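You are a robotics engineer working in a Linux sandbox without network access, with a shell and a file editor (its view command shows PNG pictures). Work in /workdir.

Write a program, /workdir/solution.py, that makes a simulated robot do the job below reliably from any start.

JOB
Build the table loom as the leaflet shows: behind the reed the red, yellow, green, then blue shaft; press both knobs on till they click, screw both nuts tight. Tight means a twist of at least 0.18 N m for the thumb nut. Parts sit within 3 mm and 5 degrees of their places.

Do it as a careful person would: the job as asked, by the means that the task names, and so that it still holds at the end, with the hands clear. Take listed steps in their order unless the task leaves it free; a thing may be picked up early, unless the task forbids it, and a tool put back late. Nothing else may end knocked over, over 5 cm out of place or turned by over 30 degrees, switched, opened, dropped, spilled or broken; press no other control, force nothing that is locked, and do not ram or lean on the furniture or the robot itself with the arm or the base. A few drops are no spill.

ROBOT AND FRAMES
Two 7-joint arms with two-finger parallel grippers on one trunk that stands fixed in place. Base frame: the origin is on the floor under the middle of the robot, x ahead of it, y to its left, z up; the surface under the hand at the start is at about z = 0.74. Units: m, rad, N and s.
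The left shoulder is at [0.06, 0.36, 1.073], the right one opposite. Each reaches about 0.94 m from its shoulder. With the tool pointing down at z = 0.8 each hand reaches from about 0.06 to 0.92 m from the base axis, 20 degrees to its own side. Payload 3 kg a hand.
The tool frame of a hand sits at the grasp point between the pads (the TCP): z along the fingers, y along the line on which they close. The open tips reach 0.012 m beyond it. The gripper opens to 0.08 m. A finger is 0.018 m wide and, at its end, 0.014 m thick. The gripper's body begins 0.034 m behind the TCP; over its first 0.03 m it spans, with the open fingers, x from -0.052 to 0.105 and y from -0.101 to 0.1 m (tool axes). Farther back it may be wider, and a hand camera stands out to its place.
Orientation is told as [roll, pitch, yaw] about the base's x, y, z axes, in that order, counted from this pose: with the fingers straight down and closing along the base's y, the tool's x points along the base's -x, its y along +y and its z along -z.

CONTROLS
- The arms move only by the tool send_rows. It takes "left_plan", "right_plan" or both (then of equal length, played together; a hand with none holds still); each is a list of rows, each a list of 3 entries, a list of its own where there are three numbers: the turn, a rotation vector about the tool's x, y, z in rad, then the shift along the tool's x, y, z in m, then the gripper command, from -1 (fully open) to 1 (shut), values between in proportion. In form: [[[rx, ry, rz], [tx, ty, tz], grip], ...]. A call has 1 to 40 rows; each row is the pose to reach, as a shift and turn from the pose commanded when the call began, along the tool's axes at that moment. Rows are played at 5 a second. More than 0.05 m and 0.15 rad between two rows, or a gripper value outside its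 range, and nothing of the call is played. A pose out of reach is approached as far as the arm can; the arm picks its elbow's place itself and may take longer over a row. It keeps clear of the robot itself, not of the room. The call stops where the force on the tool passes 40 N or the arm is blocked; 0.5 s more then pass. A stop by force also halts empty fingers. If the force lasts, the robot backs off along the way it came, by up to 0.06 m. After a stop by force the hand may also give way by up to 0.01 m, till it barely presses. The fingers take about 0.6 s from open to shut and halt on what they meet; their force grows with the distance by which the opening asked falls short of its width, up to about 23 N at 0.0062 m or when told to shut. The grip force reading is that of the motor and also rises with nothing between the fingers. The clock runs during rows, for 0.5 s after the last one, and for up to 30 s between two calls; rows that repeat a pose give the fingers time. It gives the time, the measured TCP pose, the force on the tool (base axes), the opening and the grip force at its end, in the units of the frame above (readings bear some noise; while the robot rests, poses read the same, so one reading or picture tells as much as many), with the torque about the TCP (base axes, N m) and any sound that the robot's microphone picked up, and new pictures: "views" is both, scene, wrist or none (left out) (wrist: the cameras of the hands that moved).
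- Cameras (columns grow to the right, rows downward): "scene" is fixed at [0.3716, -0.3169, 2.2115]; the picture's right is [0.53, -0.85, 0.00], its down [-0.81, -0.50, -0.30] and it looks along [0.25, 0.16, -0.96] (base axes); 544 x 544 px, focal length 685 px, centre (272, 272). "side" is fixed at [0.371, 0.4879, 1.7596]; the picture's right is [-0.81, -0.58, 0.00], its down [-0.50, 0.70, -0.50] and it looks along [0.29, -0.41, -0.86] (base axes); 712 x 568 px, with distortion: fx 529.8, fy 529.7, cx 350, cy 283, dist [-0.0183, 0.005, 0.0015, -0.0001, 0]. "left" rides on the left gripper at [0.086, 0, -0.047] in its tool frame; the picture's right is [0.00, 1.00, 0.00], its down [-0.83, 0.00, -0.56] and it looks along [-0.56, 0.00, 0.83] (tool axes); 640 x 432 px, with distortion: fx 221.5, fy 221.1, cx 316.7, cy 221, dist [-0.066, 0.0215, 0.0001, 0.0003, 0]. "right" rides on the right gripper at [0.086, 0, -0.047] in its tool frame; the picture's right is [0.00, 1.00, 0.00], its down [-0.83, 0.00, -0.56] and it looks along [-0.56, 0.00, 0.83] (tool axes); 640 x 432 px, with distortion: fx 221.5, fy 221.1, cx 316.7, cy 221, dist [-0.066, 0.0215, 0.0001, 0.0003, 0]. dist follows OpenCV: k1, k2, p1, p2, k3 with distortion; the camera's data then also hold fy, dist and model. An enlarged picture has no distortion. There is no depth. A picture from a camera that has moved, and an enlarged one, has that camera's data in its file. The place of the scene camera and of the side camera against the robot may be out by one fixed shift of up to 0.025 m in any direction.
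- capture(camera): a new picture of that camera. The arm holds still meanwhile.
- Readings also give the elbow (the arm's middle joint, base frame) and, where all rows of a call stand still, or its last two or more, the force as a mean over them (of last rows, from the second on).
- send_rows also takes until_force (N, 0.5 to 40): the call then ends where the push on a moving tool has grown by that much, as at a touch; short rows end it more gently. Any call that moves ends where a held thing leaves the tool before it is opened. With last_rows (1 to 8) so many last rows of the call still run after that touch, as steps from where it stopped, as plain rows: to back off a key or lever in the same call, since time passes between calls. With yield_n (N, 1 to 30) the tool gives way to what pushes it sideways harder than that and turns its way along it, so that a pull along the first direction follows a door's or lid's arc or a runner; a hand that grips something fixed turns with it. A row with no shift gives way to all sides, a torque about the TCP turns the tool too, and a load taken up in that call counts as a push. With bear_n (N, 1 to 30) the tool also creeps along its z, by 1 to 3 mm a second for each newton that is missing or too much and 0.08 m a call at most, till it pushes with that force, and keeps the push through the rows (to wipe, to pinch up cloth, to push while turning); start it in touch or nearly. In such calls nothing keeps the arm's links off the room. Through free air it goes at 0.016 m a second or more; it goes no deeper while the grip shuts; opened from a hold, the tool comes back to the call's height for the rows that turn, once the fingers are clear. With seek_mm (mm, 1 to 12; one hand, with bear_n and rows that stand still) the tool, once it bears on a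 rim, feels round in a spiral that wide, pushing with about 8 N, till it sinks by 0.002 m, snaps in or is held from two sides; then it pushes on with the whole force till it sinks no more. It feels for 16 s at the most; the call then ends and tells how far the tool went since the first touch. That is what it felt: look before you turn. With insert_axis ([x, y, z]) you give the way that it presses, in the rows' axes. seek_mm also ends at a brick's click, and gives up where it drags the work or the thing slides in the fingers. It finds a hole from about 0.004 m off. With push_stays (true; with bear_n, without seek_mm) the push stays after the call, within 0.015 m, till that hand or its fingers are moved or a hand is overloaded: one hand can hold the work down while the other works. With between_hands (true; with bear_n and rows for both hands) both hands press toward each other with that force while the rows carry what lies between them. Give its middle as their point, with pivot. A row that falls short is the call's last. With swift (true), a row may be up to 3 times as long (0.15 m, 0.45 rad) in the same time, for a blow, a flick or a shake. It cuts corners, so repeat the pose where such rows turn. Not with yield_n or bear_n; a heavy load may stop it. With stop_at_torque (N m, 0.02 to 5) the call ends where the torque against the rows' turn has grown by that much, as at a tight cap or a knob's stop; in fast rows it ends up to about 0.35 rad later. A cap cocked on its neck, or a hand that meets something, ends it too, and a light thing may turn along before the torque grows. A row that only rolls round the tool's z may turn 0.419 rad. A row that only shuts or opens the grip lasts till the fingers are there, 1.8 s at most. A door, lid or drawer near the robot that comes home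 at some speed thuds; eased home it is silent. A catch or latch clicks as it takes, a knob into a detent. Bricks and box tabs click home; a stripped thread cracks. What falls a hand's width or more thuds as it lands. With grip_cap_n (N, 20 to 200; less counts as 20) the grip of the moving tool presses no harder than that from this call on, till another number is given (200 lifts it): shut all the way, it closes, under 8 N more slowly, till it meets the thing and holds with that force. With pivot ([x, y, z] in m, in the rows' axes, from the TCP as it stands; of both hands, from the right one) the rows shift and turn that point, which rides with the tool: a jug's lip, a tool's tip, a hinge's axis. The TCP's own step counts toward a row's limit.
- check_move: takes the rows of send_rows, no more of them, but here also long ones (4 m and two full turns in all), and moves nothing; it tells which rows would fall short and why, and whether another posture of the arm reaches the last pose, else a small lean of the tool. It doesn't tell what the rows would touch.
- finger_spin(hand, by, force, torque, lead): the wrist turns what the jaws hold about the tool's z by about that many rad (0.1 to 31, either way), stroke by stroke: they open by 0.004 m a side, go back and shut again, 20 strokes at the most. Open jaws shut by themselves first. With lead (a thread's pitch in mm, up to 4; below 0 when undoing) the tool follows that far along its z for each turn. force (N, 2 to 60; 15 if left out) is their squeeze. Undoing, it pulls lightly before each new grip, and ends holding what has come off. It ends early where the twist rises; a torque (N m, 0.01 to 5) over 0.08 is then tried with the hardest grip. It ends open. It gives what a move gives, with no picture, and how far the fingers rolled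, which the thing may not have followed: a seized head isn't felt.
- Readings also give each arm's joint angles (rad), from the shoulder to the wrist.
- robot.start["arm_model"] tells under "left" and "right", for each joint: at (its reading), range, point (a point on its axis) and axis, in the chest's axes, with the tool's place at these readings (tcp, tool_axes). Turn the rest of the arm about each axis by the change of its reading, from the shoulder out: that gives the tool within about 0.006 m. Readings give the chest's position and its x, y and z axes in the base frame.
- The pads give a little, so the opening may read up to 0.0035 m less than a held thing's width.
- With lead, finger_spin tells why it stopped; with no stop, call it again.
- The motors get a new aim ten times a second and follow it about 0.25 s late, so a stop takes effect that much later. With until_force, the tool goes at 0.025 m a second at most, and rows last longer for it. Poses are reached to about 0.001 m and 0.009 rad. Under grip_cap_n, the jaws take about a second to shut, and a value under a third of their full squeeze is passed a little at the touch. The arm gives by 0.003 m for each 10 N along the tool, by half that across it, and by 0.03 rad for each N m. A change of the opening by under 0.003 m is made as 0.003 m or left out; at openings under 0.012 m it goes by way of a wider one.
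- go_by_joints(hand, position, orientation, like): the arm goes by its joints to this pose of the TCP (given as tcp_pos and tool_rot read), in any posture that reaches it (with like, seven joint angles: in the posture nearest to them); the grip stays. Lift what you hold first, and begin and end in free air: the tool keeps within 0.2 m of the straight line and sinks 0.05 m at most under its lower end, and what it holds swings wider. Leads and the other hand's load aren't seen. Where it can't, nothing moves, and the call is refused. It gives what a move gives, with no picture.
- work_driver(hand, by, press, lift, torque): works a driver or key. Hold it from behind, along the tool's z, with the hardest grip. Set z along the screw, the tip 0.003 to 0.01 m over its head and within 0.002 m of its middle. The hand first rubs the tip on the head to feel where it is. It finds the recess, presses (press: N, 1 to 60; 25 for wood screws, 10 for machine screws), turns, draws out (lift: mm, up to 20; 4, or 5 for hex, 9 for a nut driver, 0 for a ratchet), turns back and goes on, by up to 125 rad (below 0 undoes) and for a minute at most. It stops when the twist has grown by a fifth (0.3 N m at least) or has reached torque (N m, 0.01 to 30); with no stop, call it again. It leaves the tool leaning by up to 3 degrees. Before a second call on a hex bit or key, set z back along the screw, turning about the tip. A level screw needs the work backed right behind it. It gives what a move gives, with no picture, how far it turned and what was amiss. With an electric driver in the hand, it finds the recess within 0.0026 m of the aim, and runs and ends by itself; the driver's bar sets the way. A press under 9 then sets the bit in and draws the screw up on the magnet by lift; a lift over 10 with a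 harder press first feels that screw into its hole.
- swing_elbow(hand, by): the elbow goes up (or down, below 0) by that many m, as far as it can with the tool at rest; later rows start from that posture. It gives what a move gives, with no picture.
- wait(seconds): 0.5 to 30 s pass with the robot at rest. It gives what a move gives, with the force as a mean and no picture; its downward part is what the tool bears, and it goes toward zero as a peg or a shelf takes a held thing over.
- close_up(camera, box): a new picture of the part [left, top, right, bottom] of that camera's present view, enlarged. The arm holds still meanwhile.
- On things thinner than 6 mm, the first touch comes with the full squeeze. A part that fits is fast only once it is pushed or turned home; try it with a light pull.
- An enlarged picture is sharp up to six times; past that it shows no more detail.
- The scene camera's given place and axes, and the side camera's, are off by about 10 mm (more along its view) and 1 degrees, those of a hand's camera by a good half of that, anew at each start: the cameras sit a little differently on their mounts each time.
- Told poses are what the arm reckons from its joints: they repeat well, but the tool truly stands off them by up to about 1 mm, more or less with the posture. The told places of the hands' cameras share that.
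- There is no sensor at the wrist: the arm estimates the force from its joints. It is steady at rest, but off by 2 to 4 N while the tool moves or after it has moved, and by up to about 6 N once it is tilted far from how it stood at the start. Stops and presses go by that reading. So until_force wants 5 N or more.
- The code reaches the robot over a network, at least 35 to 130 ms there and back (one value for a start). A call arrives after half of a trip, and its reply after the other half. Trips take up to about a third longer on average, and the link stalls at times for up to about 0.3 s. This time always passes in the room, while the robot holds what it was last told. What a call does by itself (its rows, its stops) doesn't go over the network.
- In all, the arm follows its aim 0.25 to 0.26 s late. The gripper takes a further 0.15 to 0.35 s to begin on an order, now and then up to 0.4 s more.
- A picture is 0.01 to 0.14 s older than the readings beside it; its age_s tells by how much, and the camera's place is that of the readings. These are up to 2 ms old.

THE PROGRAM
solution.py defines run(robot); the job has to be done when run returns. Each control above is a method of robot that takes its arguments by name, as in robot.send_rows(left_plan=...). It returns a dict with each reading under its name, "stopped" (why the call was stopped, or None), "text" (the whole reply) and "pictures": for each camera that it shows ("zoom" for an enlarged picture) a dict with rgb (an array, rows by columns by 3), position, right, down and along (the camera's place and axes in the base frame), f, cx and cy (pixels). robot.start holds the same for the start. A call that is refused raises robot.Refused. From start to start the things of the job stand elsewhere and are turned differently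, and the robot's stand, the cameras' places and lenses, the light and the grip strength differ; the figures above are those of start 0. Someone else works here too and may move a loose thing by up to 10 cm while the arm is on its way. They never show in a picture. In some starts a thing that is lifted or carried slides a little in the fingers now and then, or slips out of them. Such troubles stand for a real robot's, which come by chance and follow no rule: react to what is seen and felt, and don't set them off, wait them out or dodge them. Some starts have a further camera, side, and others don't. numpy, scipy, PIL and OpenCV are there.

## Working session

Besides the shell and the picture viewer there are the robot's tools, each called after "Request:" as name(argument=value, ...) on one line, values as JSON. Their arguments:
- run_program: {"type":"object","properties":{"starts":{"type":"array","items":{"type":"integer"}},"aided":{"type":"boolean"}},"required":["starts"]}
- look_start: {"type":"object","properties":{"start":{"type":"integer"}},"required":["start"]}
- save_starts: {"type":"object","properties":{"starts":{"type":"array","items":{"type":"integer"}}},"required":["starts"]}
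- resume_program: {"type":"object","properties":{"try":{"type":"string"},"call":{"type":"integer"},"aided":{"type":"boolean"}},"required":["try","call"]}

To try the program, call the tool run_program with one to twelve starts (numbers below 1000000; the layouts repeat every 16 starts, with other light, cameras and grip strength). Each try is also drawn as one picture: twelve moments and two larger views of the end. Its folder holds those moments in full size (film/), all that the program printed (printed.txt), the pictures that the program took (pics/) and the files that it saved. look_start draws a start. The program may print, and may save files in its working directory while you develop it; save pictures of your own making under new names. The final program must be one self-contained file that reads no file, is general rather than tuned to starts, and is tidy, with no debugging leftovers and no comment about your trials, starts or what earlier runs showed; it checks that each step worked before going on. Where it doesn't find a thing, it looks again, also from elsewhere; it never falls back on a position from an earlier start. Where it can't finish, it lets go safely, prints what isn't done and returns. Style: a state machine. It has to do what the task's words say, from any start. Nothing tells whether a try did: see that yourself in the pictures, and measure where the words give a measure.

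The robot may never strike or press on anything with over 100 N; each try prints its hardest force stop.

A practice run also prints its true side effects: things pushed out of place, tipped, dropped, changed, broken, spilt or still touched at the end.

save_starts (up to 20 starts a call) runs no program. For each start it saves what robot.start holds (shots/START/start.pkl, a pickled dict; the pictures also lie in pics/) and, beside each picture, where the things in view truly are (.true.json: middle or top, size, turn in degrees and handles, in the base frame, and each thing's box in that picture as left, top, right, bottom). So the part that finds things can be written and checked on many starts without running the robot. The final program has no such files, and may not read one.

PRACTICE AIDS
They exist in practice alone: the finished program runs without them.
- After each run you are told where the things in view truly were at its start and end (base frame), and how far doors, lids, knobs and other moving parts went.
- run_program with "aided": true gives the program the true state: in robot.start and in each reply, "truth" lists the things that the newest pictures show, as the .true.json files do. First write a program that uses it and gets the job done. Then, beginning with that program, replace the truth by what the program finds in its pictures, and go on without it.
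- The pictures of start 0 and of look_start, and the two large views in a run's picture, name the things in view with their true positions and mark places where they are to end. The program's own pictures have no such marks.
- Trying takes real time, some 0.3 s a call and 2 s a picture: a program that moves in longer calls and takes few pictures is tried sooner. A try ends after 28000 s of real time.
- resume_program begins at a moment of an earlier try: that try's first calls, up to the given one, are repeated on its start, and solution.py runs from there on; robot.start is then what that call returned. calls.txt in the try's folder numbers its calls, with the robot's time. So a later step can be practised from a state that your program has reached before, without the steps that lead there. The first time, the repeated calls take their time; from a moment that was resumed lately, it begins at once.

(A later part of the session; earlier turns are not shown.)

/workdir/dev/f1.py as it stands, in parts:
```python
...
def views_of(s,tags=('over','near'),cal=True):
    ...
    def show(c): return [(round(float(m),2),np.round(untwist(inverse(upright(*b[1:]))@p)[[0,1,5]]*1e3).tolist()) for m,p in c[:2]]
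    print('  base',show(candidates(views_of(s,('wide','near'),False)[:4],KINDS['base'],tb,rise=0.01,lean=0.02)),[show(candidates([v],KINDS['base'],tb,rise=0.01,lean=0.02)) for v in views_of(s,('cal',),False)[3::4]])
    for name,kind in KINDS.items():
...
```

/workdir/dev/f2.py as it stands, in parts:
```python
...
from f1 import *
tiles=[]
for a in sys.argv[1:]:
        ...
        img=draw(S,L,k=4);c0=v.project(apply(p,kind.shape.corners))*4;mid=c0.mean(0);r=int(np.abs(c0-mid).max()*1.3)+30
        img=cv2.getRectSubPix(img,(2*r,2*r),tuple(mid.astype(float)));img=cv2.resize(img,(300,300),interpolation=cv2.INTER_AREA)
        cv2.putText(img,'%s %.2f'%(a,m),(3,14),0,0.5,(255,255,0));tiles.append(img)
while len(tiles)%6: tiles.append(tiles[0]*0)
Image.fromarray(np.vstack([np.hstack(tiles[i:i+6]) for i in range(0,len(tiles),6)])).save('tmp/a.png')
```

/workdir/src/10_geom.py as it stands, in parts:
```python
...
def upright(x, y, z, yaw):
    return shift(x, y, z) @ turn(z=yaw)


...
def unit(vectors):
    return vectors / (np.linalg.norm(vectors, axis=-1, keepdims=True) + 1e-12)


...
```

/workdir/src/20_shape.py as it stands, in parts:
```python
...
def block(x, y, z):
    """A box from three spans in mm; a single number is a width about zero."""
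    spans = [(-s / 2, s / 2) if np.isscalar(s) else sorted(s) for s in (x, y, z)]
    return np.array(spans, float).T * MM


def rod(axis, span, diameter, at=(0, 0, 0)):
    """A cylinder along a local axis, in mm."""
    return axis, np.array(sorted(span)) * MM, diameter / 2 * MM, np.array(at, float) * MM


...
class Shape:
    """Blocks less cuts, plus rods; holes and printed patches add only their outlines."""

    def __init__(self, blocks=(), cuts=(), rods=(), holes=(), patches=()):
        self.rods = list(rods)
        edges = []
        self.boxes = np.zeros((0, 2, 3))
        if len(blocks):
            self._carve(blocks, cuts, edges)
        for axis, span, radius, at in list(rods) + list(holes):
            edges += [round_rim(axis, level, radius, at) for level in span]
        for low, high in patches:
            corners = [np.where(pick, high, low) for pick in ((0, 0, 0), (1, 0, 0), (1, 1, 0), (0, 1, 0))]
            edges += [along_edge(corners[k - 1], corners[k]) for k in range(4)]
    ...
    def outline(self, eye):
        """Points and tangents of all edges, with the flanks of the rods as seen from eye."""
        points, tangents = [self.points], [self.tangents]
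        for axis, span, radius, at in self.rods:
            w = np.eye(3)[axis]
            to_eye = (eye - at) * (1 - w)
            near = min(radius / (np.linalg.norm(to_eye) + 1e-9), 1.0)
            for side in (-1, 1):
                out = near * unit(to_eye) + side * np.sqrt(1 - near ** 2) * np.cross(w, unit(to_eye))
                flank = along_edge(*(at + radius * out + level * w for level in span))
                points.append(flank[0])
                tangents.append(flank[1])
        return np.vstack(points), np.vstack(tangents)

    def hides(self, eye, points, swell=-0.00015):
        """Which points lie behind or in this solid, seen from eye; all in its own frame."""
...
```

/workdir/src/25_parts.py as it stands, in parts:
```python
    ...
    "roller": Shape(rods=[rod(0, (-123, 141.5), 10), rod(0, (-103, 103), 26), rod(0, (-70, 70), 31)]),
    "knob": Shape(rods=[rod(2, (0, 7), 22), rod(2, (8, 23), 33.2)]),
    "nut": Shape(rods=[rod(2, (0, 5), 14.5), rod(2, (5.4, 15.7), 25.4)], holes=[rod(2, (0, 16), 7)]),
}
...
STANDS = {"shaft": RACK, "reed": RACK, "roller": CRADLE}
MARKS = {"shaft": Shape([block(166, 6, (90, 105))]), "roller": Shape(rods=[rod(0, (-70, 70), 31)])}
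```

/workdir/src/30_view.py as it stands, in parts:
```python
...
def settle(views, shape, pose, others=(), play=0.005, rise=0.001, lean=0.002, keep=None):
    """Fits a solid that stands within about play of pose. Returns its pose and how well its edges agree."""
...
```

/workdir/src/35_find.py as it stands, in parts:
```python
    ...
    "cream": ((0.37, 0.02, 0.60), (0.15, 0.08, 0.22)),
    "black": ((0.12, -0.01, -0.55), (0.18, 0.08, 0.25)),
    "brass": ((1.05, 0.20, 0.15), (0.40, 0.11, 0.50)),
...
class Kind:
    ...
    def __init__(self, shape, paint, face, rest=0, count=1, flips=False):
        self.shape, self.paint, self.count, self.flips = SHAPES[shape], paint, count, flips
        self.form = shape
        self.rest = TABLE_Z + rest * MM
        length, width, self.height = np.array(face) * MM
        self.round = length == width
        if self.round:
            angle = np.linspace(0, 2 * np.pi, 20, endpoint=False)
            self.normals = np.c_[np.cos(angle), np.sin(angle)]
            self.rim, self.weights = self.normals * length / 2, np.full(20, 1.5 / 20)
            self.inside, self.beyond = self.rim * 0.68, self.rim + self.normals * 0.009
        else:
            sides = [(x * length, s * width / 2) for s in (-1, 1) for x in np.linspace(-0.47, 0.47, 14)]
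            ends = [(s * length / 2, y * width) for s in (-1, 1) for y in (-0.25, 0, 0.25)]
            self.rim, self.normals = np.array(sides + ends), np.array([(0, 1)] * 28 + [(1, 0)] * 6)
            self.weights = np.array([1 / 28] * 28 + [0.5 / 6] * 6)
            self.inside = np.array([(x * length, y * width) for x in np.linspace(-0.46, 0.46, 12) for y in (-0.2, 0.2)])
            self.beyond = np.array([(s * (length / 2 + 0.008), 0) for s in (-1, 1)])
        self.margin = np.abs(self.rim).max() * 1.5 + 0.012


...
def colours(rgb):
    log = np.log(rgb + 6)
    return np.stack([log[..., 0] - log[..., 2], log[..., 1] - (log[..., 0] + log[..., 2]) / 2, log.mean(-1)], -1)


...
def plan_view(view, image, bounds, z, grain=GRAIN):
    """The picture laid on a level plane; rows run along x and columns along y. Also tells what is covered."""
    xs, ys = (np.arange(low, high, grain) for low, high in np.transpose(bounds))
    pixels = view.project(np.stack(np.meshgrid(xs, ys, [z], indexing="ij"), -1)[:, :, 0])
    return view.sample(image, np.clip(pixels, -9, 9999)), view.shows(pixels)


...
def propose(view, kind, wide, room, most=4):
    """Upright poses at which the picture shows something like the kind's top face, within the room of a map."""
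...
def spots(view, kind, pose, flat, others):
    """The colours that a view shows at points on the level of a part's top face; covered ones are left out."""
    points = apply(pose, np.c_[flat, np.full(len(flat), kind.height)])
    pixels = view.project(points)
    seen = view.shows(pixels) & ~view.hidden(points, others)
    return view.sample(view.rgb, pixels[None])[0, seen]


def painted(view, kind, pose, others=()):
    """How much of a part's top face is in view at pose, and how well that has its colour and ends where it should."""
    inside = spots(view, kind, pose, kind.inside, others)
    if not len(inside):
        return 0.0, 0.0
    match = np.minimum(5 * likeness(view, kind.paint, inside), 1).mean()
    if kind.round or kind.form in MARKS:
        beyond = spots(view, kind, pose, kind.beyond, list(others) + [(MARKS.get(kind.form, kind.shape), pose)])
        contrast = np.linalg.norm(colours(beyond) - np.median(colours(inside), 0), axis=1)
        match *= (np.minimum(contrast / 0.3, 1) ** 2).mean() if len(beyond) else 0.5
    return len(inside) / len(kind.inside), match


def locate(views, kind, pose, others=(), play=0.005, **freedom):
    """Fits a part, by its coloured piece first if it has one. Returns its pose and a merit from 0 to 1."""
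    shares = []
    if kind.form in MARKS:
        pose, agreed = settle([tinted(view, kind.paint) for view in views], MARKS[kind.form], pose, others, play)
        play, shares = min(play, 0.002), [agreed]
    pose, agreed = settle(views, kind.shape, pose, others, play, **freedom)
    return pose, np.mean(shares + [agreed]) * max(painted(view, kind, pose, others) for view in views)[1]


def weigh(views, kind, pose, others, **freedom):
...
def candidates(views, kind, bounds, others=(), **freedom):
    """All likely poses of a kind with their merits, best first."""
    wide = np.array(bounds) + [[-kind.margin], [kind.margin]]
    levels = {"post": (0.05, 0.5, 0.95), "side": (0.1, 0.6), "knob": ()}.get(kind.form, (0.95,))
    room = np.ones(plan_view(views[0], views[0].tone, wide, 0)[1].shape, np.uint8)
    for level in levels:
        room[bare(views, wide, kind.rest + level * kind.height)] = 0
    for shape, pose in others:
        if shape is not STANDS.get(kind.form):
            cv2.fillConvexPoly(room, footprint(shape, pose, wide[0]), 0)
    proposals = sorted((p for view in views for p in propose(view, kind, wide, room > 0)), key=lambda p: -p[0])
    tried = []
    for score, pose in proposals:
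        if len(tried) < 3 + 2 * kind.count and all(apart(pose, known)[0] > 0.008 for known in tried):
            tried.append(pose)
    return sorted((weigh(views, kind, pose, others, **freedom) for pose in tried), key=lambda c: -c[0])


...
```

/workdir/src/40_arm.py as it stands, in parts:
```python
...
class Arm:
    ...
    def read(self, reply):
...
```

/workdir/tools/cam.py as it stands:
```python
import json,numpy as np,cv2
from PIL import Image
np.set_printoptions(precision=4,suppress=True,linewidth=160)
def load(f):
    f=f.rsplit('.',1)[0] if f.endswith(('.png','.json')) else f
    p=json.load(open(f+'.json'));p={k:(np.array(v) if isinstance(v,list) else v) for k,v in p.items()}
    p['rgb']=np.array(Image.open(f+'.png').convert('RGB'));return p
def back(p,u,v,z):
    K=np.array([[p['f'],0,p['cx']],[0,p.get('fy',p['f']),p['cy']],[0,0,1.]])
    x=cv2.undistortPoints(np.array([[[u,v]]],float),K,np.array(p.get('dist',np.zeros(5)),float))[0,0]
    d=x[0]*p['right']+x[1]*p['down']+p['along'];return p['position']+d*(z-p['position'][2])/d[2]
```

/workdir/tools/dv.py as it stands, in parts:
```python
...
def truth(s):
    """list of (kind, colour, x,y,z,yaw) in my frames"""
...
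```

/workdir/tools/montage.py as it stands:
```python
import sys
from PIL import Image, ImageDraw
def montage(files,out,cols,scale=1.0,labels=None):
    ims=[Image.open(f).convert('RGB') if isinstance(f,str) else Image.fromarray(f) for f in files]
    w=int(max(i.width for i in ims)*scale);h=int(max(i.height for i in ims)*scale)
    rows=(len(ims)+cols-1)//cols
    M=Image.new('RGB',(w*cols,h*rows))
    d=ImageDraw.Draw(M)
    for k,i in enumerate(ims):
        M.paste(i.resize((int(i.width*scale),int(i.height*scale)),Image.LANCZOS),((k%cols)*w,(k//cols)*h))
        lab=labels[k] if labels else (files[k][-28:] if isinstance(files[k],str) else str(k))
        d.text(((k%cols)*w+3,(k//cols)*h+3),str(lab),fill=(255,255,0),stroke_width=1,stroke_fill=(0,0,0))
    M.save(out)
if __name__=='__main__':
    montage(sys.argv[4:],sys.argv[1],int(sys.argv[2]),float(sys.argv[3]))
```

View /workdir/tmp/a.png

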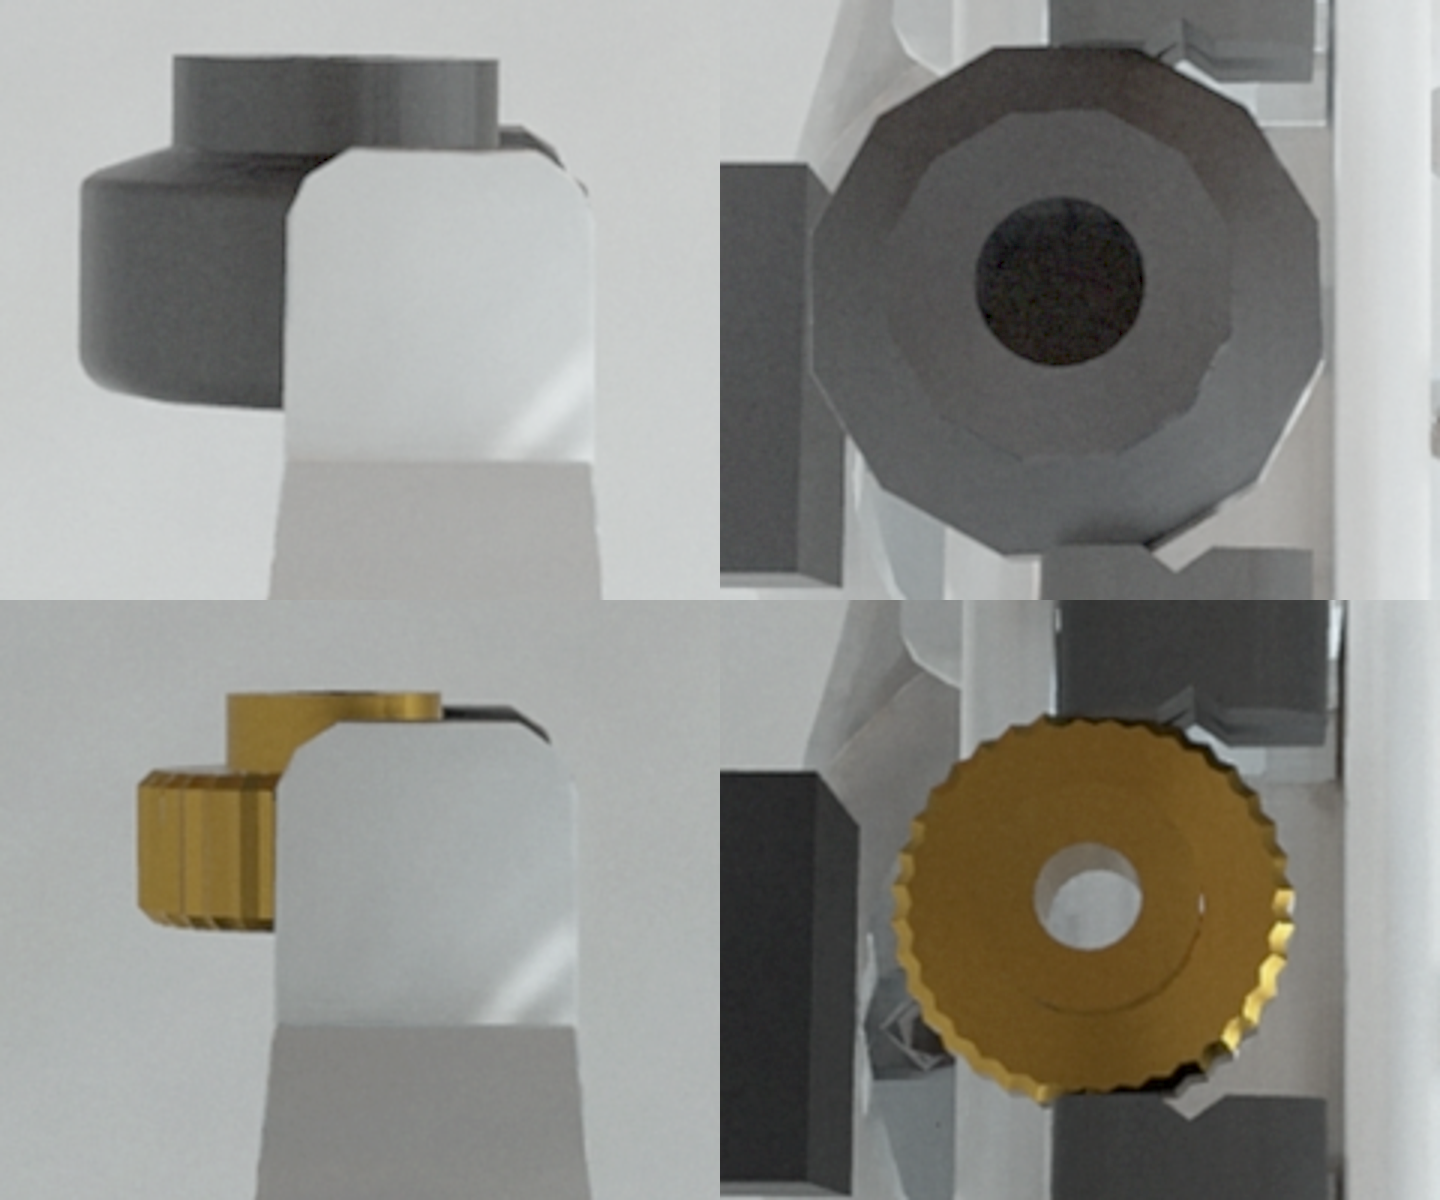

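```bash
cd /workdir; python - <<'EOF'
p='/workdir/src/20_shape.py'
s=open(p).read()
s=s.replace('''    """Blocks less cuts, plus rods; holes and printed patches add only their outlines."""

    def __init__(self, blocks=(), cuts=(), rods=(), holes=(), patches=()):
        self.rods = list(rods)
''','''    """Blocks less cuts, plus rods. Holes and printed patches add only edges; a plain solid shows only its contour."""

    def __init__(self, blocks=(), cuts=(), rods=(), holes=(), patches=(), plain=False):
        self.rods, self.plain = list(rods), plain
''')
s=s.replace('''        return np.vstack(points), np.vstack(tangents)
''','''        points, tangents = np.vstack(points), np.vstack(tangents)
        if self.plain:
            aside = 0.0004 * unit(np.cross(tangents, points - eye))
            inner = np.all([self.hides(eye, 3 * (points + side * aside) - 2 * eye) for side in (-1, 1)], 0)
            return points[~inner], tangents[~inner]
        return points, tangents
''')
open(p,'w').write(s)
p='/workdir/src/25_parts.py'
s=open(p).read()
s=s.replace('''"knob": Shape(rods=[rod(2, (0, 7), 22), rod(2, (8, 23), 33.2)]),''','''"knob": Shape(rods=[rod(2, (0, 8), 21.5), rod(2, (8.3, 20.9), 33), rod(2, (20, 22.8), 28.6)], plain=True),''')
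s=s.replace('''Shape(rods=[rod(2, (0, 5), 14.5), rod(2, (5.4, 15.7), 25.4)], holes=[rod(2, (0, 16), 7)]),''','''Shape(rods=[rod(2, (0, 6), 14.2), rod(2, (5.8, 15.2), 25.2)], holes=[rod(2, (0, 15.8), 6.8)]),''')
s=s.replace('''MARKS = {"shaft": Shape([block(166, 6, (90, 105))]), "roller": Shape(rods=[rod(0, (-70, 70), 31)])}''','''MARKS = {"shaft": Shape([block(166, 6, (90, 105))], plain=True),
         "roller": Shape(rods=[rod(0, (-70, 70), 31)], plain=True)}''')
open(p,'w').write(s)
p='/workdir/src/35_find.py'
s=open(p).read()
s=s.replace('''    if kind.round or kind.form in MARKS:
        beyond = spots(view, kind, pose, kind.beyond, list(others) + [(MARKS.get(kind.form, kind.shape), pose)])''','''    if kind.round:
        beyond = spots(view, kind, pose, kind.beyond, list(others) + [(kind.shape, pose)])''')
s=s.replace('''            self.inside = np.array([(x * length, y * width) for x in np.linspace(-0.46, 0.46, 12) for y in (-0.2, 0.2)])''','''            aside = max(0.2 * width, width / 2 - 0.03)
            self.inside = np.array([(x * length, s * aside) for x in np.linspace(-0.46, 0.46, 12) for s in (-1, 1)])''')
open(p,'w').write(s)
EOF
export OMP_NUM_THREADS=1; (python dev/f1.py 0 1 2 3 4 5 6 7 > tmp/o1 2>&1 &) ; python dev/f1.py 8 9 10 11 12 13 14 15 > tmp/o2 2>&1; sleep 10; cat tmp/o1 tmp/o2 | cut -c1-260
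```

```text
  base [(0.69, [7.0, -5.0, 13.0]), (0.57, [6.0, 22.0, -3134.0])] [[(0.74, [-5.0, 3.0, 11.0]), (0.61, [-5.0, 8.0, -3130.0])], [(0.7, [0.0, 2.0, 3.0]), (0.6, [-0.0, 11.0, 3.0])]]
16 32s base 66/51 side 83,81/38 post 85,79/32 reed 66/29 red 75/0 yellow 77/42 green 77/39 blue 80/0 !!cloth /65 warp 91/40 beam 92,55/30 top 98/17 cap 94/39 knob 91,70/34 nut 68,61/31
  base [(0.73, [6.0, -9.0, -14.0]), (0.63, [6.0, -9.0, -13.0])] [[(0.76, [6.0, -5.0, -10.0]), (0.65, [7.0, 23.0, 3131.0])], [(0.52, [-7.0, 13.0, 3132.0]), (0.32, [16.0, 7.0, -9.0])]]
33 28s base 69/34 side 82,73/57 post 82,82/48 reed 69/16 red 87/52 yellow 76/46 green 79/0 blue 74/11 cloth 78/31 warp 71/42 beam 76,67/22 top 92/0 cap 100/0 knob 54,31/26 nut 75,60/0
  base [(0.81, [6.0, -10.0, 2.0]), (0.8, [6.0, -10.0, 2.0])] [[(0.77, [2.0, 2.0, 9.0]), (0.61, [2.0, 10.0, 9.0])], [(0.37, [-3.0, 6.0, -10.0]), (0.28, [-8.0, 28.0, -3054.0])]]
50 31s base 74/51 side 81,68/52 post 87,82/26 reed 70/43 red 81/37 yellow 79/40 green 83/43 blue 80/14 cloth 69/31 warp 86/42 beam 82,80/17 top 99/0 cap 91/22 knob 89,61/38 nut 78,77/1
  base [(0.8, [-3.0, -9.0, 6.0]), (0.8, [-3.0, -9.0, 5.0])] [[(0.72, [-9.0, -4.0, 16.0]), (0.42, [-6.0, 2.0, 15.0])], [(0.74, [4.0, 7.0, 7.0]), (0.67, [4.0, 35.0, -3134.0])]]
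67 26s base 77/14 side 87,74/36 post 91,83/36 reed 70/33 red 80/50 yellow 82/40 green 82/36 blue 78/41 cloth 75/10 warp 81/42 beam 77,56/32 top 89/0 cap 76/28 knob 81,71/49 nut 74,73/0
  base [(0.63, [6.0, 2.0, -11.0]), (0.62, [6.0, 2.0, -10.0])] [[(0.69, [1.0, 1.0, -10.0]), (0.6, [1.0, 6.0, 3132.0])], [(0.42, [-6.0, 4.0, -10.0]), (0.42, [-6.0, 25.0, -11.0])]]
84 33s base 75/62 side 68,67/44 post 88,83/23 reed 65/35 red 81/42 yellow 81/36 green 82/34 blue 80/15 cloth 76/38 warp 83/33 beam 84,76/22 top 94/23 cap 87/21 knob 81,73/40 nut 74,71/1
  base [(0.71, [1.0, -1.0, 16.0]), (0.64, [1.0, 8.0, 14.0])] [[(0.74, [4.0, 1.0, 5.0]), (0.27, [20.0, 0.0, 11.0])], [(0.74, [-2.0, 0.0, 16.0]), (0.63, [-2.0, 28.0, -3126.0])]]
101 29s base 70/58 side 72,70/42 post 84,81/23 reed 67/45 red 82/36 yellow 79/42 green 80/41 blue 74/11 cloth 71/12 warp 84/41 beam 76,75/22 top 98/20 cap 90/27 knob 72,56/35 nut 86,73/5
  base [(0.76, [3.0, -3.0, -4.0]), (0.7, [2.0, 4.0, -1.0])] [[(0.72, [3.0, -6.0, 6.0]), (0.62, [3.0, 22.0, -3136.0])], [(0.77, [-2.0, 4.0, -5.0]), (0.63, [-2.0, 12.0, -6.0])]]
118 30s base 74/53 side 79,68/36 post 84,72/46 reed 69/21 red 81/42 yellow 82/46 green 80/34 blue 81/13 cloth 78/33 warp 79/30 beam 91,77/27 top 92/13 cap 97/40 knob 61,44/30 nut 82,75/0
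  base [(0.72, [-7.0, 9.0, 2.0]), (0.72, [-7.0, 9.0, 2.0])] [[(0.69, [1.0, -7.0, 11.0]), (0.43, [-1.0, 1.0, 11.0])], [(0.46, [5.0, -5.0, 0.0]), (0.25, [5.0, 21.0, 3138.0])]]
135 29s base 68/56 side 71,68/30 post 83,81/22 reed 67/26 red 78/42 yellow 83/44 green 78/30 blue 71/9 cloth 73/12 warp 86/34 beam 92,65/46 top 89/0 cap 90/42 knob 79,72/44 nut 79,62/0
  base [(0.71, [1.0, -5.0, 5.0]), (0.7, [1.0, -5.0, 5.0])] [[(0.7, [1.0, 3.0, 7.0]), (0.26, [-18.0, 2.0, 7.0])], [(0.46, [-3.0, 13.0, 5.0]), (0.45, [-3.0, -0.0, 4.0])]]
152 31s base 68/34 side 72,70/59 post 81,81/26 reed 75/42 red 86/47 yellow 82/50 green 80/38 blue 77/11 cloth 76/12 warp 83/43 beam 90,70/30 top 78/19 cap 90/25 knob 89,61/32 nut 71,67/0
  base [(0.76, [9.0, 11.0, 6.0]), (0.76, [9.0, 11.0, 5.0])] [[(0.44, [1.0, -0.0, -13.0]), (0.27, [-27.0, 9.0, -6.0])], [(0.77, [-9.0, -8.0, 10.0]), (0.6, [-9.0, 4.0, 9.0])]]
169 29s base 75/59 side 78,74/38 post 77,75/31 reed 73/31 red 80/42 yellow 82/48 green 79/40 blue 86/12 cloth 67/25 warp 86/18 beam 82,71/26 top 93/39 cap 93/26 knob 71,67/24 nut 72,70/1
  base [(0.61, [-0.0, 0.0, 8.0]), (0.58, [-0.0, 0.0, 8.0])] [[(0.55, [5.0, 7.0, 4.0]), (0.33, [28.0, 8.0, 2.0])], [(0.76, [0.0, 0.0, 11.0]), (0.64, [0.0, 28.0, -3131.0])]]
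186 30s base 68/37 side 77,73/0 post 89,82/29 reed 71/39 red 85/41 yellow 79/49 green 86/47 blue 84/0 cloth 77/30 warp 88/36 beam 73,65/23 top 87/0 cap 81/32 knob 85,77/24 nut 71,64/0
  base [(0.37, [13.0, 1.0, -19.0]), (0.34, [6.0, -12.0, 18.0])] [[(0.39, [13.0, 3.0, 3.0]), (0.36, [7.0, 3.0, 2.0])], [(0.31, [3.0, -2.0, 19.0]), (0.24, [-27.0, -0.0, -3.0])]]
203 28s base 72/56 side 76,75/44 post 80,70/25 reed 67/21 red 81/47 yellow 83/45 green 79/35 blue 83/0 cloth 65/27 warp 79/40 beam 93,65/20 top 90/0 cap 83/30 knob 83,79/45 nut 85,75/1
  base [(0.56, [-0.0, 7.0, -1.0]), (0.42, [0.0, -19.0, -3.0])] [[(0.75, [2.0, 4.0, -1.0]), (0.65, [2.0, 33.0, 3140.0])], [(0.44, [-3.0, 12.0, -2.0]), (0.4, [-3.0, -1.0, -2.0])]]
220 34s base 73/36 side 72,67/36 post 87,84/45 reed 75/23 red 82/45 yellow 78/0 green 82/0 blue 85/45 cloth 73/14 warp 90/42 beam 78,76/20 top 95/18 cap 88/28 knob 85,76/50 nut 90,73/0
  base [(0.75, [1.0, 1.0, -1.0]), (0.65, [-4.0, 9.0, 14.0])] [[(0.74, [-3.0, -1.0, -0.0]), (0.63, [-3.0, 27.0, 3141.0])], [(0.75, [-1.0, -6.0, 10.0]), (0.67, [-2.0, 22.0, -3132.0])]]
237 29s base 74/60 side 74,68/45 post 87,82/52 reed 75/35 red 81/34 yellow 76/46 green 83/39 blue 78/27 cloth 75/16 warp 85/40 beam 88,51/25 top 93/0 cap 91/30 knob 67,62/38 nut 76,69/2
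  base [(0.75, [-5.0, 1.0, -15.0]), (0.75, [-5.0, 1.0, -15.0])] [[(0.76, [0.0, -2.0, -7.0]), (0.66, [0.0, 7.0, -7.0])], [(0.76, [5.0, 1.0, -16.0]), (0.62, [5.0, 13.0, -16.0])]]
254 30s base 76/57 side 76,73/51 post 83,77/51 reed 70/22 red 87/44 yellow 85/44 green 83/41 blue 84/25 cloth 75/23 warp 82/42 beam 79,68/21 top 95/46 cap 57/38 knob 97,85/35 nut 82,57/0
  base [(0.72, [-3.0, 11.0, 6.0]), (0.64, [-2.0, 15.0, 5.0])] [[(0.76, [-0.0, -7.0, 2.0]), (0.62, [-0.0, -0.0, 2.0])], [(0.47, [-1.0, -6.0, 8.0]), (0.46, [-0.0, -7.0, 6.0])]]
271 27s base 71/46 side 64,64/47 post 84,81/21 reed 71/23 red 80/38 yellow 72/44 green 75/36 blue 74/0 !!cloth /70 warp 78/30 beam 81,71/31 top 87/2 cap 99/44 knob 90,79/35 nut 89,70/28
```

```bash
cd /workdir; sed -i 's/aside = max(0.2 \* width, width \/ 2 - 0.03)/aside = max(0.2 * width, width \/ 2 - 0.045)/' src/35_find.py; sed -i 's/img=cv2.resize(img,(300,300)/img=cv2.resize(img,(W,W)/; s/^tiles=\[\]/tiles=[];W=450;N=4/; s/len(tiles)%6/len(tiles)%N/; s/i:i+6\]) for i in range(0,len(tiles),6)/i:i+N]) for i in range(0,len(tiles),N)/' dev/f2.py; OMP_NUM_THREADS=1 python dev/f2.py "16:cloth roller" "271:cloth roller" 33:knob; python - <<'EOF'
import sys;sys.path.insert(0,'tools')
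from dv import *
for s in (16,271): print([t for t in truth(s) if t[0] in('cloth','warp')])
EOF
```

```text
16:cloth roller 0.65 [ 0.5888 -0.3652  0.7606] 90
16:cloth roller 0.24 [ 0.5993 -0.3636  0.761 ] 99
271:cloth roller 0.7 [ 0.5888 -0.3653  0.7606] 90
271:cloth roller 0.28 [ 0.5873 -0.394   0.7612] 90
33:knob 0.54 [ 0.5617 -0.0459  0.7399] 0
33:knob 0.31 [ 0.8783 -0.2296  0.74  ] 0
33:knob 0.26 [ 0.8289 -0.2277  0.74  ] 0
[('cloth', 0.588, -0.3635, 0.761, np.float64(-1.5707963267948966)), ('warp', 0.662, -0.3635, 0.761, np.float64(-1.5707963267948966))]
[('cloth', 0.588, -0.3635, 0.761, np.float64(-1.5707963267948966)), ('warp', 0.662, -0.3635, 0.761, np.float64(-1.5707963267948966))]
```

View /workdir/tmp/a.png

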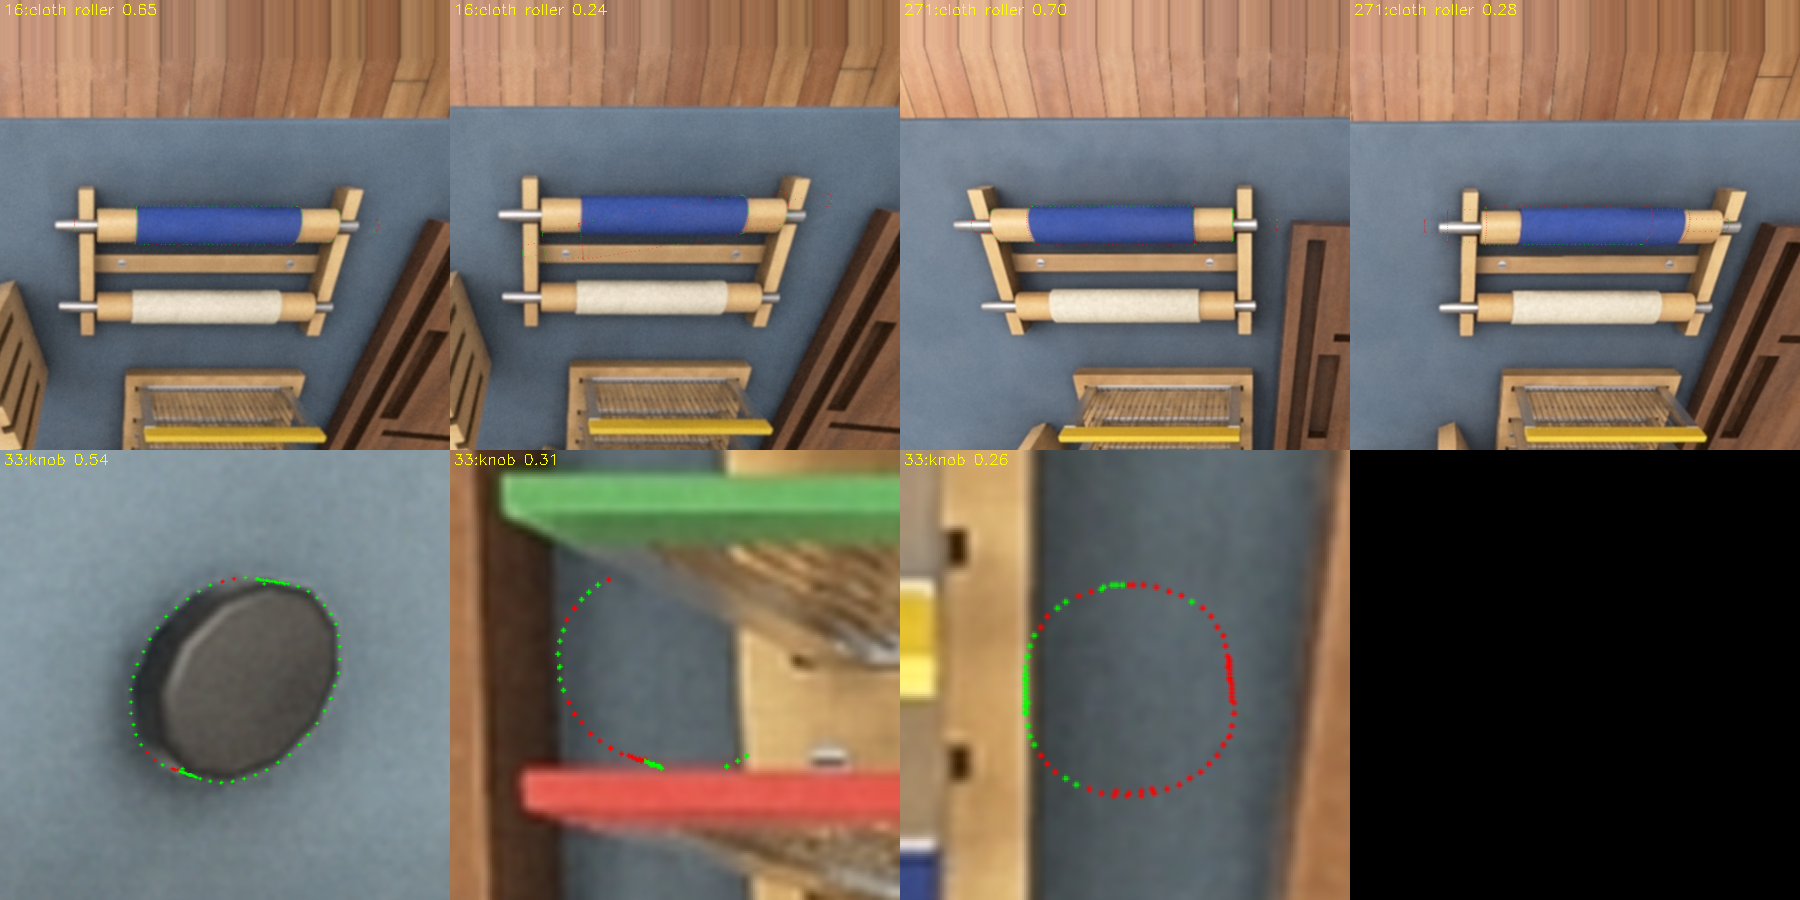

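```bash
cd /workdir; cat > tmp/t.py <<'EOF'
import sys;sys.path.insert(0,'tools');sys.path.insert(0,'dev')
from f1 import *
for s in (33,118,101,152,16,237):
  tb,found=pickle.load(open(f'tmp/found{s}.pkl','rb'));views=views_of(s);kind=KINDS['knob']
  P=[p for n,m,p in found if n=='knob']
  if s==33: P[1]=upright(0.562,0.078,0.74,0)
  for p in P:
    print(s,p[:2,3],[np.round(np.median(colours(x)-v.white,0),2).tolist() for v in views for x in [spots(v,kind,p,kind.inside,[])] if len(x)>10])
  if s==33:
    wide=tb+[[-kind.margin],[kind.margin]]
    for v in views:
        print([(round(float(a),2),np.round(p[:2,3],3).tolist()) for a,p in propose(v,kind,wide,np.ones(plan_view(v,v.tone,wide,0)[1].shape,bool))])
EOF
python tmp/t.py
```

```text
33 [ 0.5617 -0.0459] [[0.23999999463558197, -0.019999999552965164, -0.20999999344348907], [0.25999999046325684, -0.019999999552965164, -0.6499999761581421], [0.2199999988079071, -0.009999999776482582, 0.03999999910593033], [0.25999999046325684, -0.009999999776482582, -0.6499999761581421]]
33 [0.562 0.078] [[-0.0, 0.0, 0.2800000011920929], [0.019999999552965164, -0.0, 0.30000001192092896], [0.019999999552965164, -0.0, 0.30000001192092896]]
[(1.59, [0.837, 0.269]), (1.56, [0.853, 0.267]), (1.56, [0.811, 0.269]), (1.56, [0.823, 0.269])]
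[(1.74, [0.561, -0.049]), (1.49, [0.643, -0.273]), (1.47, [0.855, 0.085]), (1.43, [0.875, 0.085])]
[(1.59, [0.835, 0.269]), (1.54, [0.819, 0.269]), (1.54, [0.851, 0.267]), (1.53, [0.793, 0.271])]
[(1.54, [0.573, 0.129]), (1.44, [0.531, 0.239]), (1.34, [0.887, 0.269]), (1.34, [0.657, 0.501])]
[(1.39, [0.603, 0.257]), (1.39, [0.873, 0.271]), (1.39, [0.615, 0.495]), (1.38, [0.543, 0.195])]
[(1.97, [0.875, -0.231]), (1.8, [0.825, -0.231]), (1.78, [0.561, -0.051]), (1.66, [0.775, -0.233])]
[(1.83, [0.839, -0.231]), (1.7, [0.891, -0.231]), (1.47, [0.767, -0.231]), (1.46, [0.779, -0.227])]
118 [ 0.5797 -0.1115] [[0.27000001072883606, -0.019999999552965164, -0.5299999713897705], [0.25, -0.019999999552965164, 0.009999999776482582], [0.27000001072883606, -0.019999999552965164, -0.5]]
118 [ 0.8253 -0.2857] [[0.05999999865889549, 0.0, -0.550000011920929], [0.019999999552965164, -0.0, -0.38999998569488525], [1.1699999570846558, 0.3199999928474426, -0.1899999976158142]]
101 [0.5555 0.1776] [[0.25999999046325684, -0.019999999552965164, -0.23000000417232513], [0.23999999463558197, -0.019999999552965164, -0.09000000357627869], [0.25, -0.019999999552965164, 0.05000000074505806], [0.25999999046325684, -0.019999999552965164, -0.1899999976158142]]
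101 [0.5625 0.1017] [[0.25999999046325684, -0.019999999552965164, -0.25999999046325684], [0.23999999463558197, -0.019999999552965164, -0.019999999552965164], [0.25, -0.019999999552965164, -0.05999999865889549]]
152 [0.6423 0.3189] [[0.27000001072883606, -0.019999999552965164, -0.5099999904632568], [0.25, -0.019999999552965164, -0.2199999988079071], [0.23999999463558197, -0.019999999552965164, -0.009999999776482582], [0.25999999046325684, -0.019999999552965164, -0.4300000071525574]]
152 [0.646 0.242] [[0.27000001072883606, -0.019999999552965164, -0.4099999964237213], [0.23999999463558197, -0.019999999552965164, -0.009999999776482582], [0.23999999463558197, -0.019999999552965164, 0.019999999552965164], [0.25999999046325684, -0.019999999552965164, -0.41999998688697815]]
16 [0.6786 0.3165] [[0.30000001192092896, -0.019999999552965164, -0.550000011920929], [0.2800000011920929, -0.019999999552965164, -0.5199999809265137], [0.25, -0.019999999552965164, 0.03999999910593033], [0.2800000011920929, -0.019999999552965164, -0.4300000071525574]]
16 [0.5679 0.221 ] [[0.25999999046325684, -0.019999999552965164, -0.3400000035762787], [0.23999999463558197, -0.019999999552965164, -0.12999999523162842], [0.23999999463558197, -0.019999999552965164, 0.10000000149011612], [0.25999999046325684, -0.019999999552965164, -0.25]]
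237 [0.5679 0.1948] [[0.27000001072883606, -0.009999999776482582, -0.2800000011920929], [0.25999999046325684, -0.009999999776482582, -0.10999999940395355], [0.23999999463558197, -0.009999999776482582, -0.07000000029802322], [0.25, -0.009999999776482582, -0.2199999988079071]]
237 [ 0.569  -0.1003] [[0.2800000011920929, -0.019999999552965164, -0.5099999904632568], [0.23999999463558197, -0.0, -0.009999999776482582], [0.25999999046325684, -0.009999999776482582, -0.4699999988079071]]
```

```bash
cd /workdir; python - <<'EOF'
p='/workdir/src/35_find.py'
s=open(p).read()
s=s.replace('"black": ((0.12, -0.01, -0.55), (0.18, 0.08, 0.25)),','"black": ((0.26, -0.02, -0.30), (0.07, 0.05, 0.40)),')
s=s.replace('''    pose, agreed = settle(views, kind.shape, pose, others, play, **freedom)
''','''    pose, agreed = settle(views, kind.shape, pose, others, play, **freedom)
    if kind.form == "roller":
        shares.append(settle(views, LONG_END, pose, others, 0.0007)[1])
''')
s=s.replace('''"side": (0.1, 0.6), "knob": ()}''','''"side": (0.1, 0.6)}''')
s=s.replace("match *= (np.minimum(contrast / 0.3, 1) ** 2).mean()","match *= (np.minimum(contrast / 0.25, 1) ** 2).mean()")
open(p,'w').write(s)
p='/workdir/src/25_parts.py'
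s=open(p).read()
s+='''LONG_END = Shape(rods=[rod(0, (125, 141.5), 10)], plain=True)
'''
open(p,'w').write(s)
p='/workdir/dev/f1.py'
s=open(p).read()
s=s.replace("    print('  base'","    if 0: print('  base'")
open(p,'w').write(s)
EOF
export OMP_NUM_THREADS=1; (python dev/f1.py 0 1 2 3 4 5 6 7 > tmp/o1 2>&1 &) ; python dev/f1.py 8 9 10 11 12 13 14 15 > tmp/o2 2>&1; sleep 10; cat tmp/o1 tmp/o2 | sed 's/side.*cloth/ cloth/'; grep '!!' tmp/o1 tmp/o2
```

```text
16 30s base 82/38  cloth /50 !!warp /70 beam 92,55/30 top 98/17 cap 94/39 knob 94,73/6 nut 68,61/31
33 29s base 83/57  cloth 61/28 !!warp /57 beam 76,67/22 top 92/0 cap 100/0 knob 90,83/29 nut 75,60/33
50 29s base 89/60  cloth 49/23 warp 66/33 beam 82,80/17 top 99/0 cap 91/22 knob 89,88/22 nut 78,77/1
67 27s base 92/61  cloth 60/13 warp 60/35 beam 77,56/32 top 89/0 cap 76/28 knob 83,81/10 nut 74,73/1
84 28s base 91/55  cloth /56 warp 59/34 beam 84,76/22 top 94/23 cap 87/21 knob 83,74/9 nut 74,71/37
101 27s base 85/41  cloth 56/17 warp 63/41 beam 76,75/22 top 98/20 cap 90/27 knob 89,84/53 nut 86,73/5
118 27s base 89/58  cloth 66/39 warp 65/28 beam 91,77/27 top 92/13 cap 97/40 knob 96,92/4 nut 82,75/0
135 27s base 83/57  cloth 53/16 !!warp /64 beam 92,65/46 top 89/0 cap 90/42 knob 88,78/9 nut 79,62/35
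152 30s base 83/42  cloth /66 !!warp /62 beam 90,70/30 top 78/19 cap 90/25 knob 96,89/8 nut 71,67/37
169 30s base 91/59  cloth 55/23 warp 65/22 beam 82,71/26 top 93/39 cap 93/26 knob 94,77/26 nut 72,70/1
186 30s base 83/43  cloth 62/35 !!warp /69 beam 73,65/23 top 87/0 cap 81/32 knob 94,88/2 nut 71,64/37
203 27s base 87/56  cloth /51 warp 63/36 beam 93,65/20 top 90/0 cap 83/30 knob 85,82/8 nut 85,75/35
220 27s base 88/45  cloth /55 !!warp /68 beam 78,76/20 top 95/24 cap 88/28 knob 92,86/6 nut 90,73/37
237 27s base 89/60  cloth 61/21 warp 66/31 beam 88,51/25 top 93/0 cap 91/30 knob 92,87/84 nut 76,69/3
254 28s base 91/62  cloth 61/33 !!warp /63 beam 79,68/21 top 95/46 cap 57/38 knob 97,85/3 nut 82,57/36
271 27s base 86/43  cloth /57 !!warp /61 beam 81,71/31 top 87/27 cap 99/44 knob 92,84/6 nut 89,70/29
tmp/o1:16 30s base 82/38 side 83,81/38 post 85,79/32 reed 66/29 red 75/0 yellow 77/42 green 77/39 blue 80/0 !!cloth /50 !!warp /70 beam 92,55/30 top 98/17 cap 94/39 knob 94,73/6 nut 68,61/31
tmp/o1:33 29s base 83/57 side 82,73/57 post 82,82/48 reed 69/16 red 87/52 yellow 76/46 green 79/0 blue 74/11 cloth 61/28 !!warp /57 beam 76,67/22 top 92/0 cap 100/0 knob 90,83/29 nut 75,60/33
tmp/o1:84 28s base 91/55 side 68,67/44 post 88,83/23 reed 65/35 red 81/42 yellow 81/36 green 82/34 blue 80/15 !!cloth /56 warp 59/34 beam 84,76/22 top 94/23 cap 87/21 knob 83,74/9 nut 74,71/37
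tmp/o1:135 27s base 83/57 side 71,68/30 post 83,81/22 reed 67/26 red 78/42 yellow 83/44 green 78/30 blue 71/9 cloth 53/16 !!warp /64 beam 92,65/46 top 89/0 cap 90/42 knob 88,78/9 nut 79,62/35
tmp/o2:152 30s base 83/42 side 72,70/59 post 81,81/26 reed 75/42 red 86/47 yellow 82/50 green 80/38 blue 77/11 !!cloth /66 !!warp /62 beam 90,70/30 top 78/19 cap 90/25 knob 96,89/8 nut 71,67/37
tmp/o2:186 30s base 83/43 side 77,73/0 post 89,82/29 reed 71/39 red 85/41 yellow 79/49 green 86/47 blue 84/0 cloth 62/35 !!warp /69 beam 73,65/23 top 87/0 cap 81/32 knob 94,88/2 nut 71,64/37
tmp/o2:203 27s base 87/56 side 76,75/44 post 80,70/25 reed 67/21 red 81/47 yellow 83/45 green 79/35 blue 83/0 !!cloth /51 warp 63/36 beam 93,65/20 top 90/0 cap 83/30 knob 85,82/8 nut 85,75/35
tmp/o2:220 27s base 88/45 side 72,67/36 post 87,84/45 reed 75/23 red 82/45 yellow 78/0 green 82/0 blue 85/45 !!cloth /55 !!warp /68 beam 78,76/20 top 95/24 cap 88/28 knob 92,86/6 nut 90,73/37
tmp/o2:254 28s base 91/62 side 76,73/51 post 83,77/51 reed 70/22 red 87/44 yellow 85/44 green 83/41 blue 84/25 cloth 61/33 !!warp /63 beam 79,68/21 top 95/46 cap 57/38 knob 97,85/3 nut 82,57/36
tmp/o2:271 27s base 86/43 side 64,64/47 post 84,81/21 reed 71/23 red 80/38 yellow 72/44 green 75/36 blue 74/0 !!cloth /57 !!warp /61 beam 81,71/31 top 87/27 cap 99/44 knob 92,84/6 nut 89,70/29
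```

```bash
cd /workdir; python - <<'EOF'
p='/workdir/src/35_find.py'
s=open(p).read()
s=s.replace('''    if kind.form == "roller":
        shares.append(settle(views, LONG_END, pose, others, 0.0007)[1])
''','')
s=s.replace('''if len(beyond) else 0.5
''','''if len(beyond) else 0.5
    if kind.form == "roller":
        long_end = spots(view, kind, pose, [(0.132, y) for y in np.linspace(-0.008, 0.008, 17)], others)
        match *= np.clip(np.ptp(colours(long_end)[:, 2]) / 0.5, 0.6, 1) if len(long_end) else 0.8
''')
open(p,'w').write(s)
p='/workdir/src/25_parts.py'
s=open(p).read()
s=s.replace('''LONG_END = Shape(rods=[rod(0, (125, 141.5), 10)], plain=True)
''','')
open(p,'w').write(s)
EOF
export OMP_NUM_THREADS=1; (python dev/f1.py 0 1 2 3 4 5 6 7 > tmp/o1 2>&1 &) ; python dev/f1.py 8 9 10 11 12 13 14 15 > tmp/o2 2>&1; sleep 10; cat tmp/o1 tmp/o2 | sed 's/base.*cloth/ cloth/; s/beam.*//' | tr '\n' ';'; grep '!!' tmp/o1 tmp/o2; python dev/f2.py 237:knob 101:knob
```

```text
16 28s  cloth 65/10 warp 91/36 ;33 26s  cloth 78/19 warp 71/25 ;50 27s  cloth 62/22 warp 86/25 ;67 27s  cloth 75/10 warp 81/33 ;84 28s  cloth 69/31 warp 83/22 ;101 28s  cloth 71/11 warp 84/25 ;118 27s  cloth 78/28 warp 79/26 ;135 27s  cloth 73/12 warp 86/33 ;152 28s  cloth 76/11 warp 83/29 ;169 27s  cloth 67/17 warp 86/15 ;186 28s  cloth 77/30 warp 88/22 ;203 27s  cloth 65/17 warp 79/31 ;220 28s  cloth 73/14 warp 90/28 ;237 27s  cloth 75/12 warp 85/26 ;254 27s  cloth 75/23 warp 82/25 ;271 27s  cloth 68/21 warp 78/23 ;237:knob 0.92 [ 0.571  -0.0967  0.7399] 0
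237:knob 0.87 [0.5701 0.1949 0.74  ] 0
237:knob 0.84 [ 0.9604 -0.3945  0.74  ] 0
101:knob 0.89 [0.5637 0.1007 0.7401] 0
101:knob 0.84 [0.5556 0.1775 0.7398] 0
101:knob 0.53 [ 0.9678 -0.4441  0.74  ] 0
```

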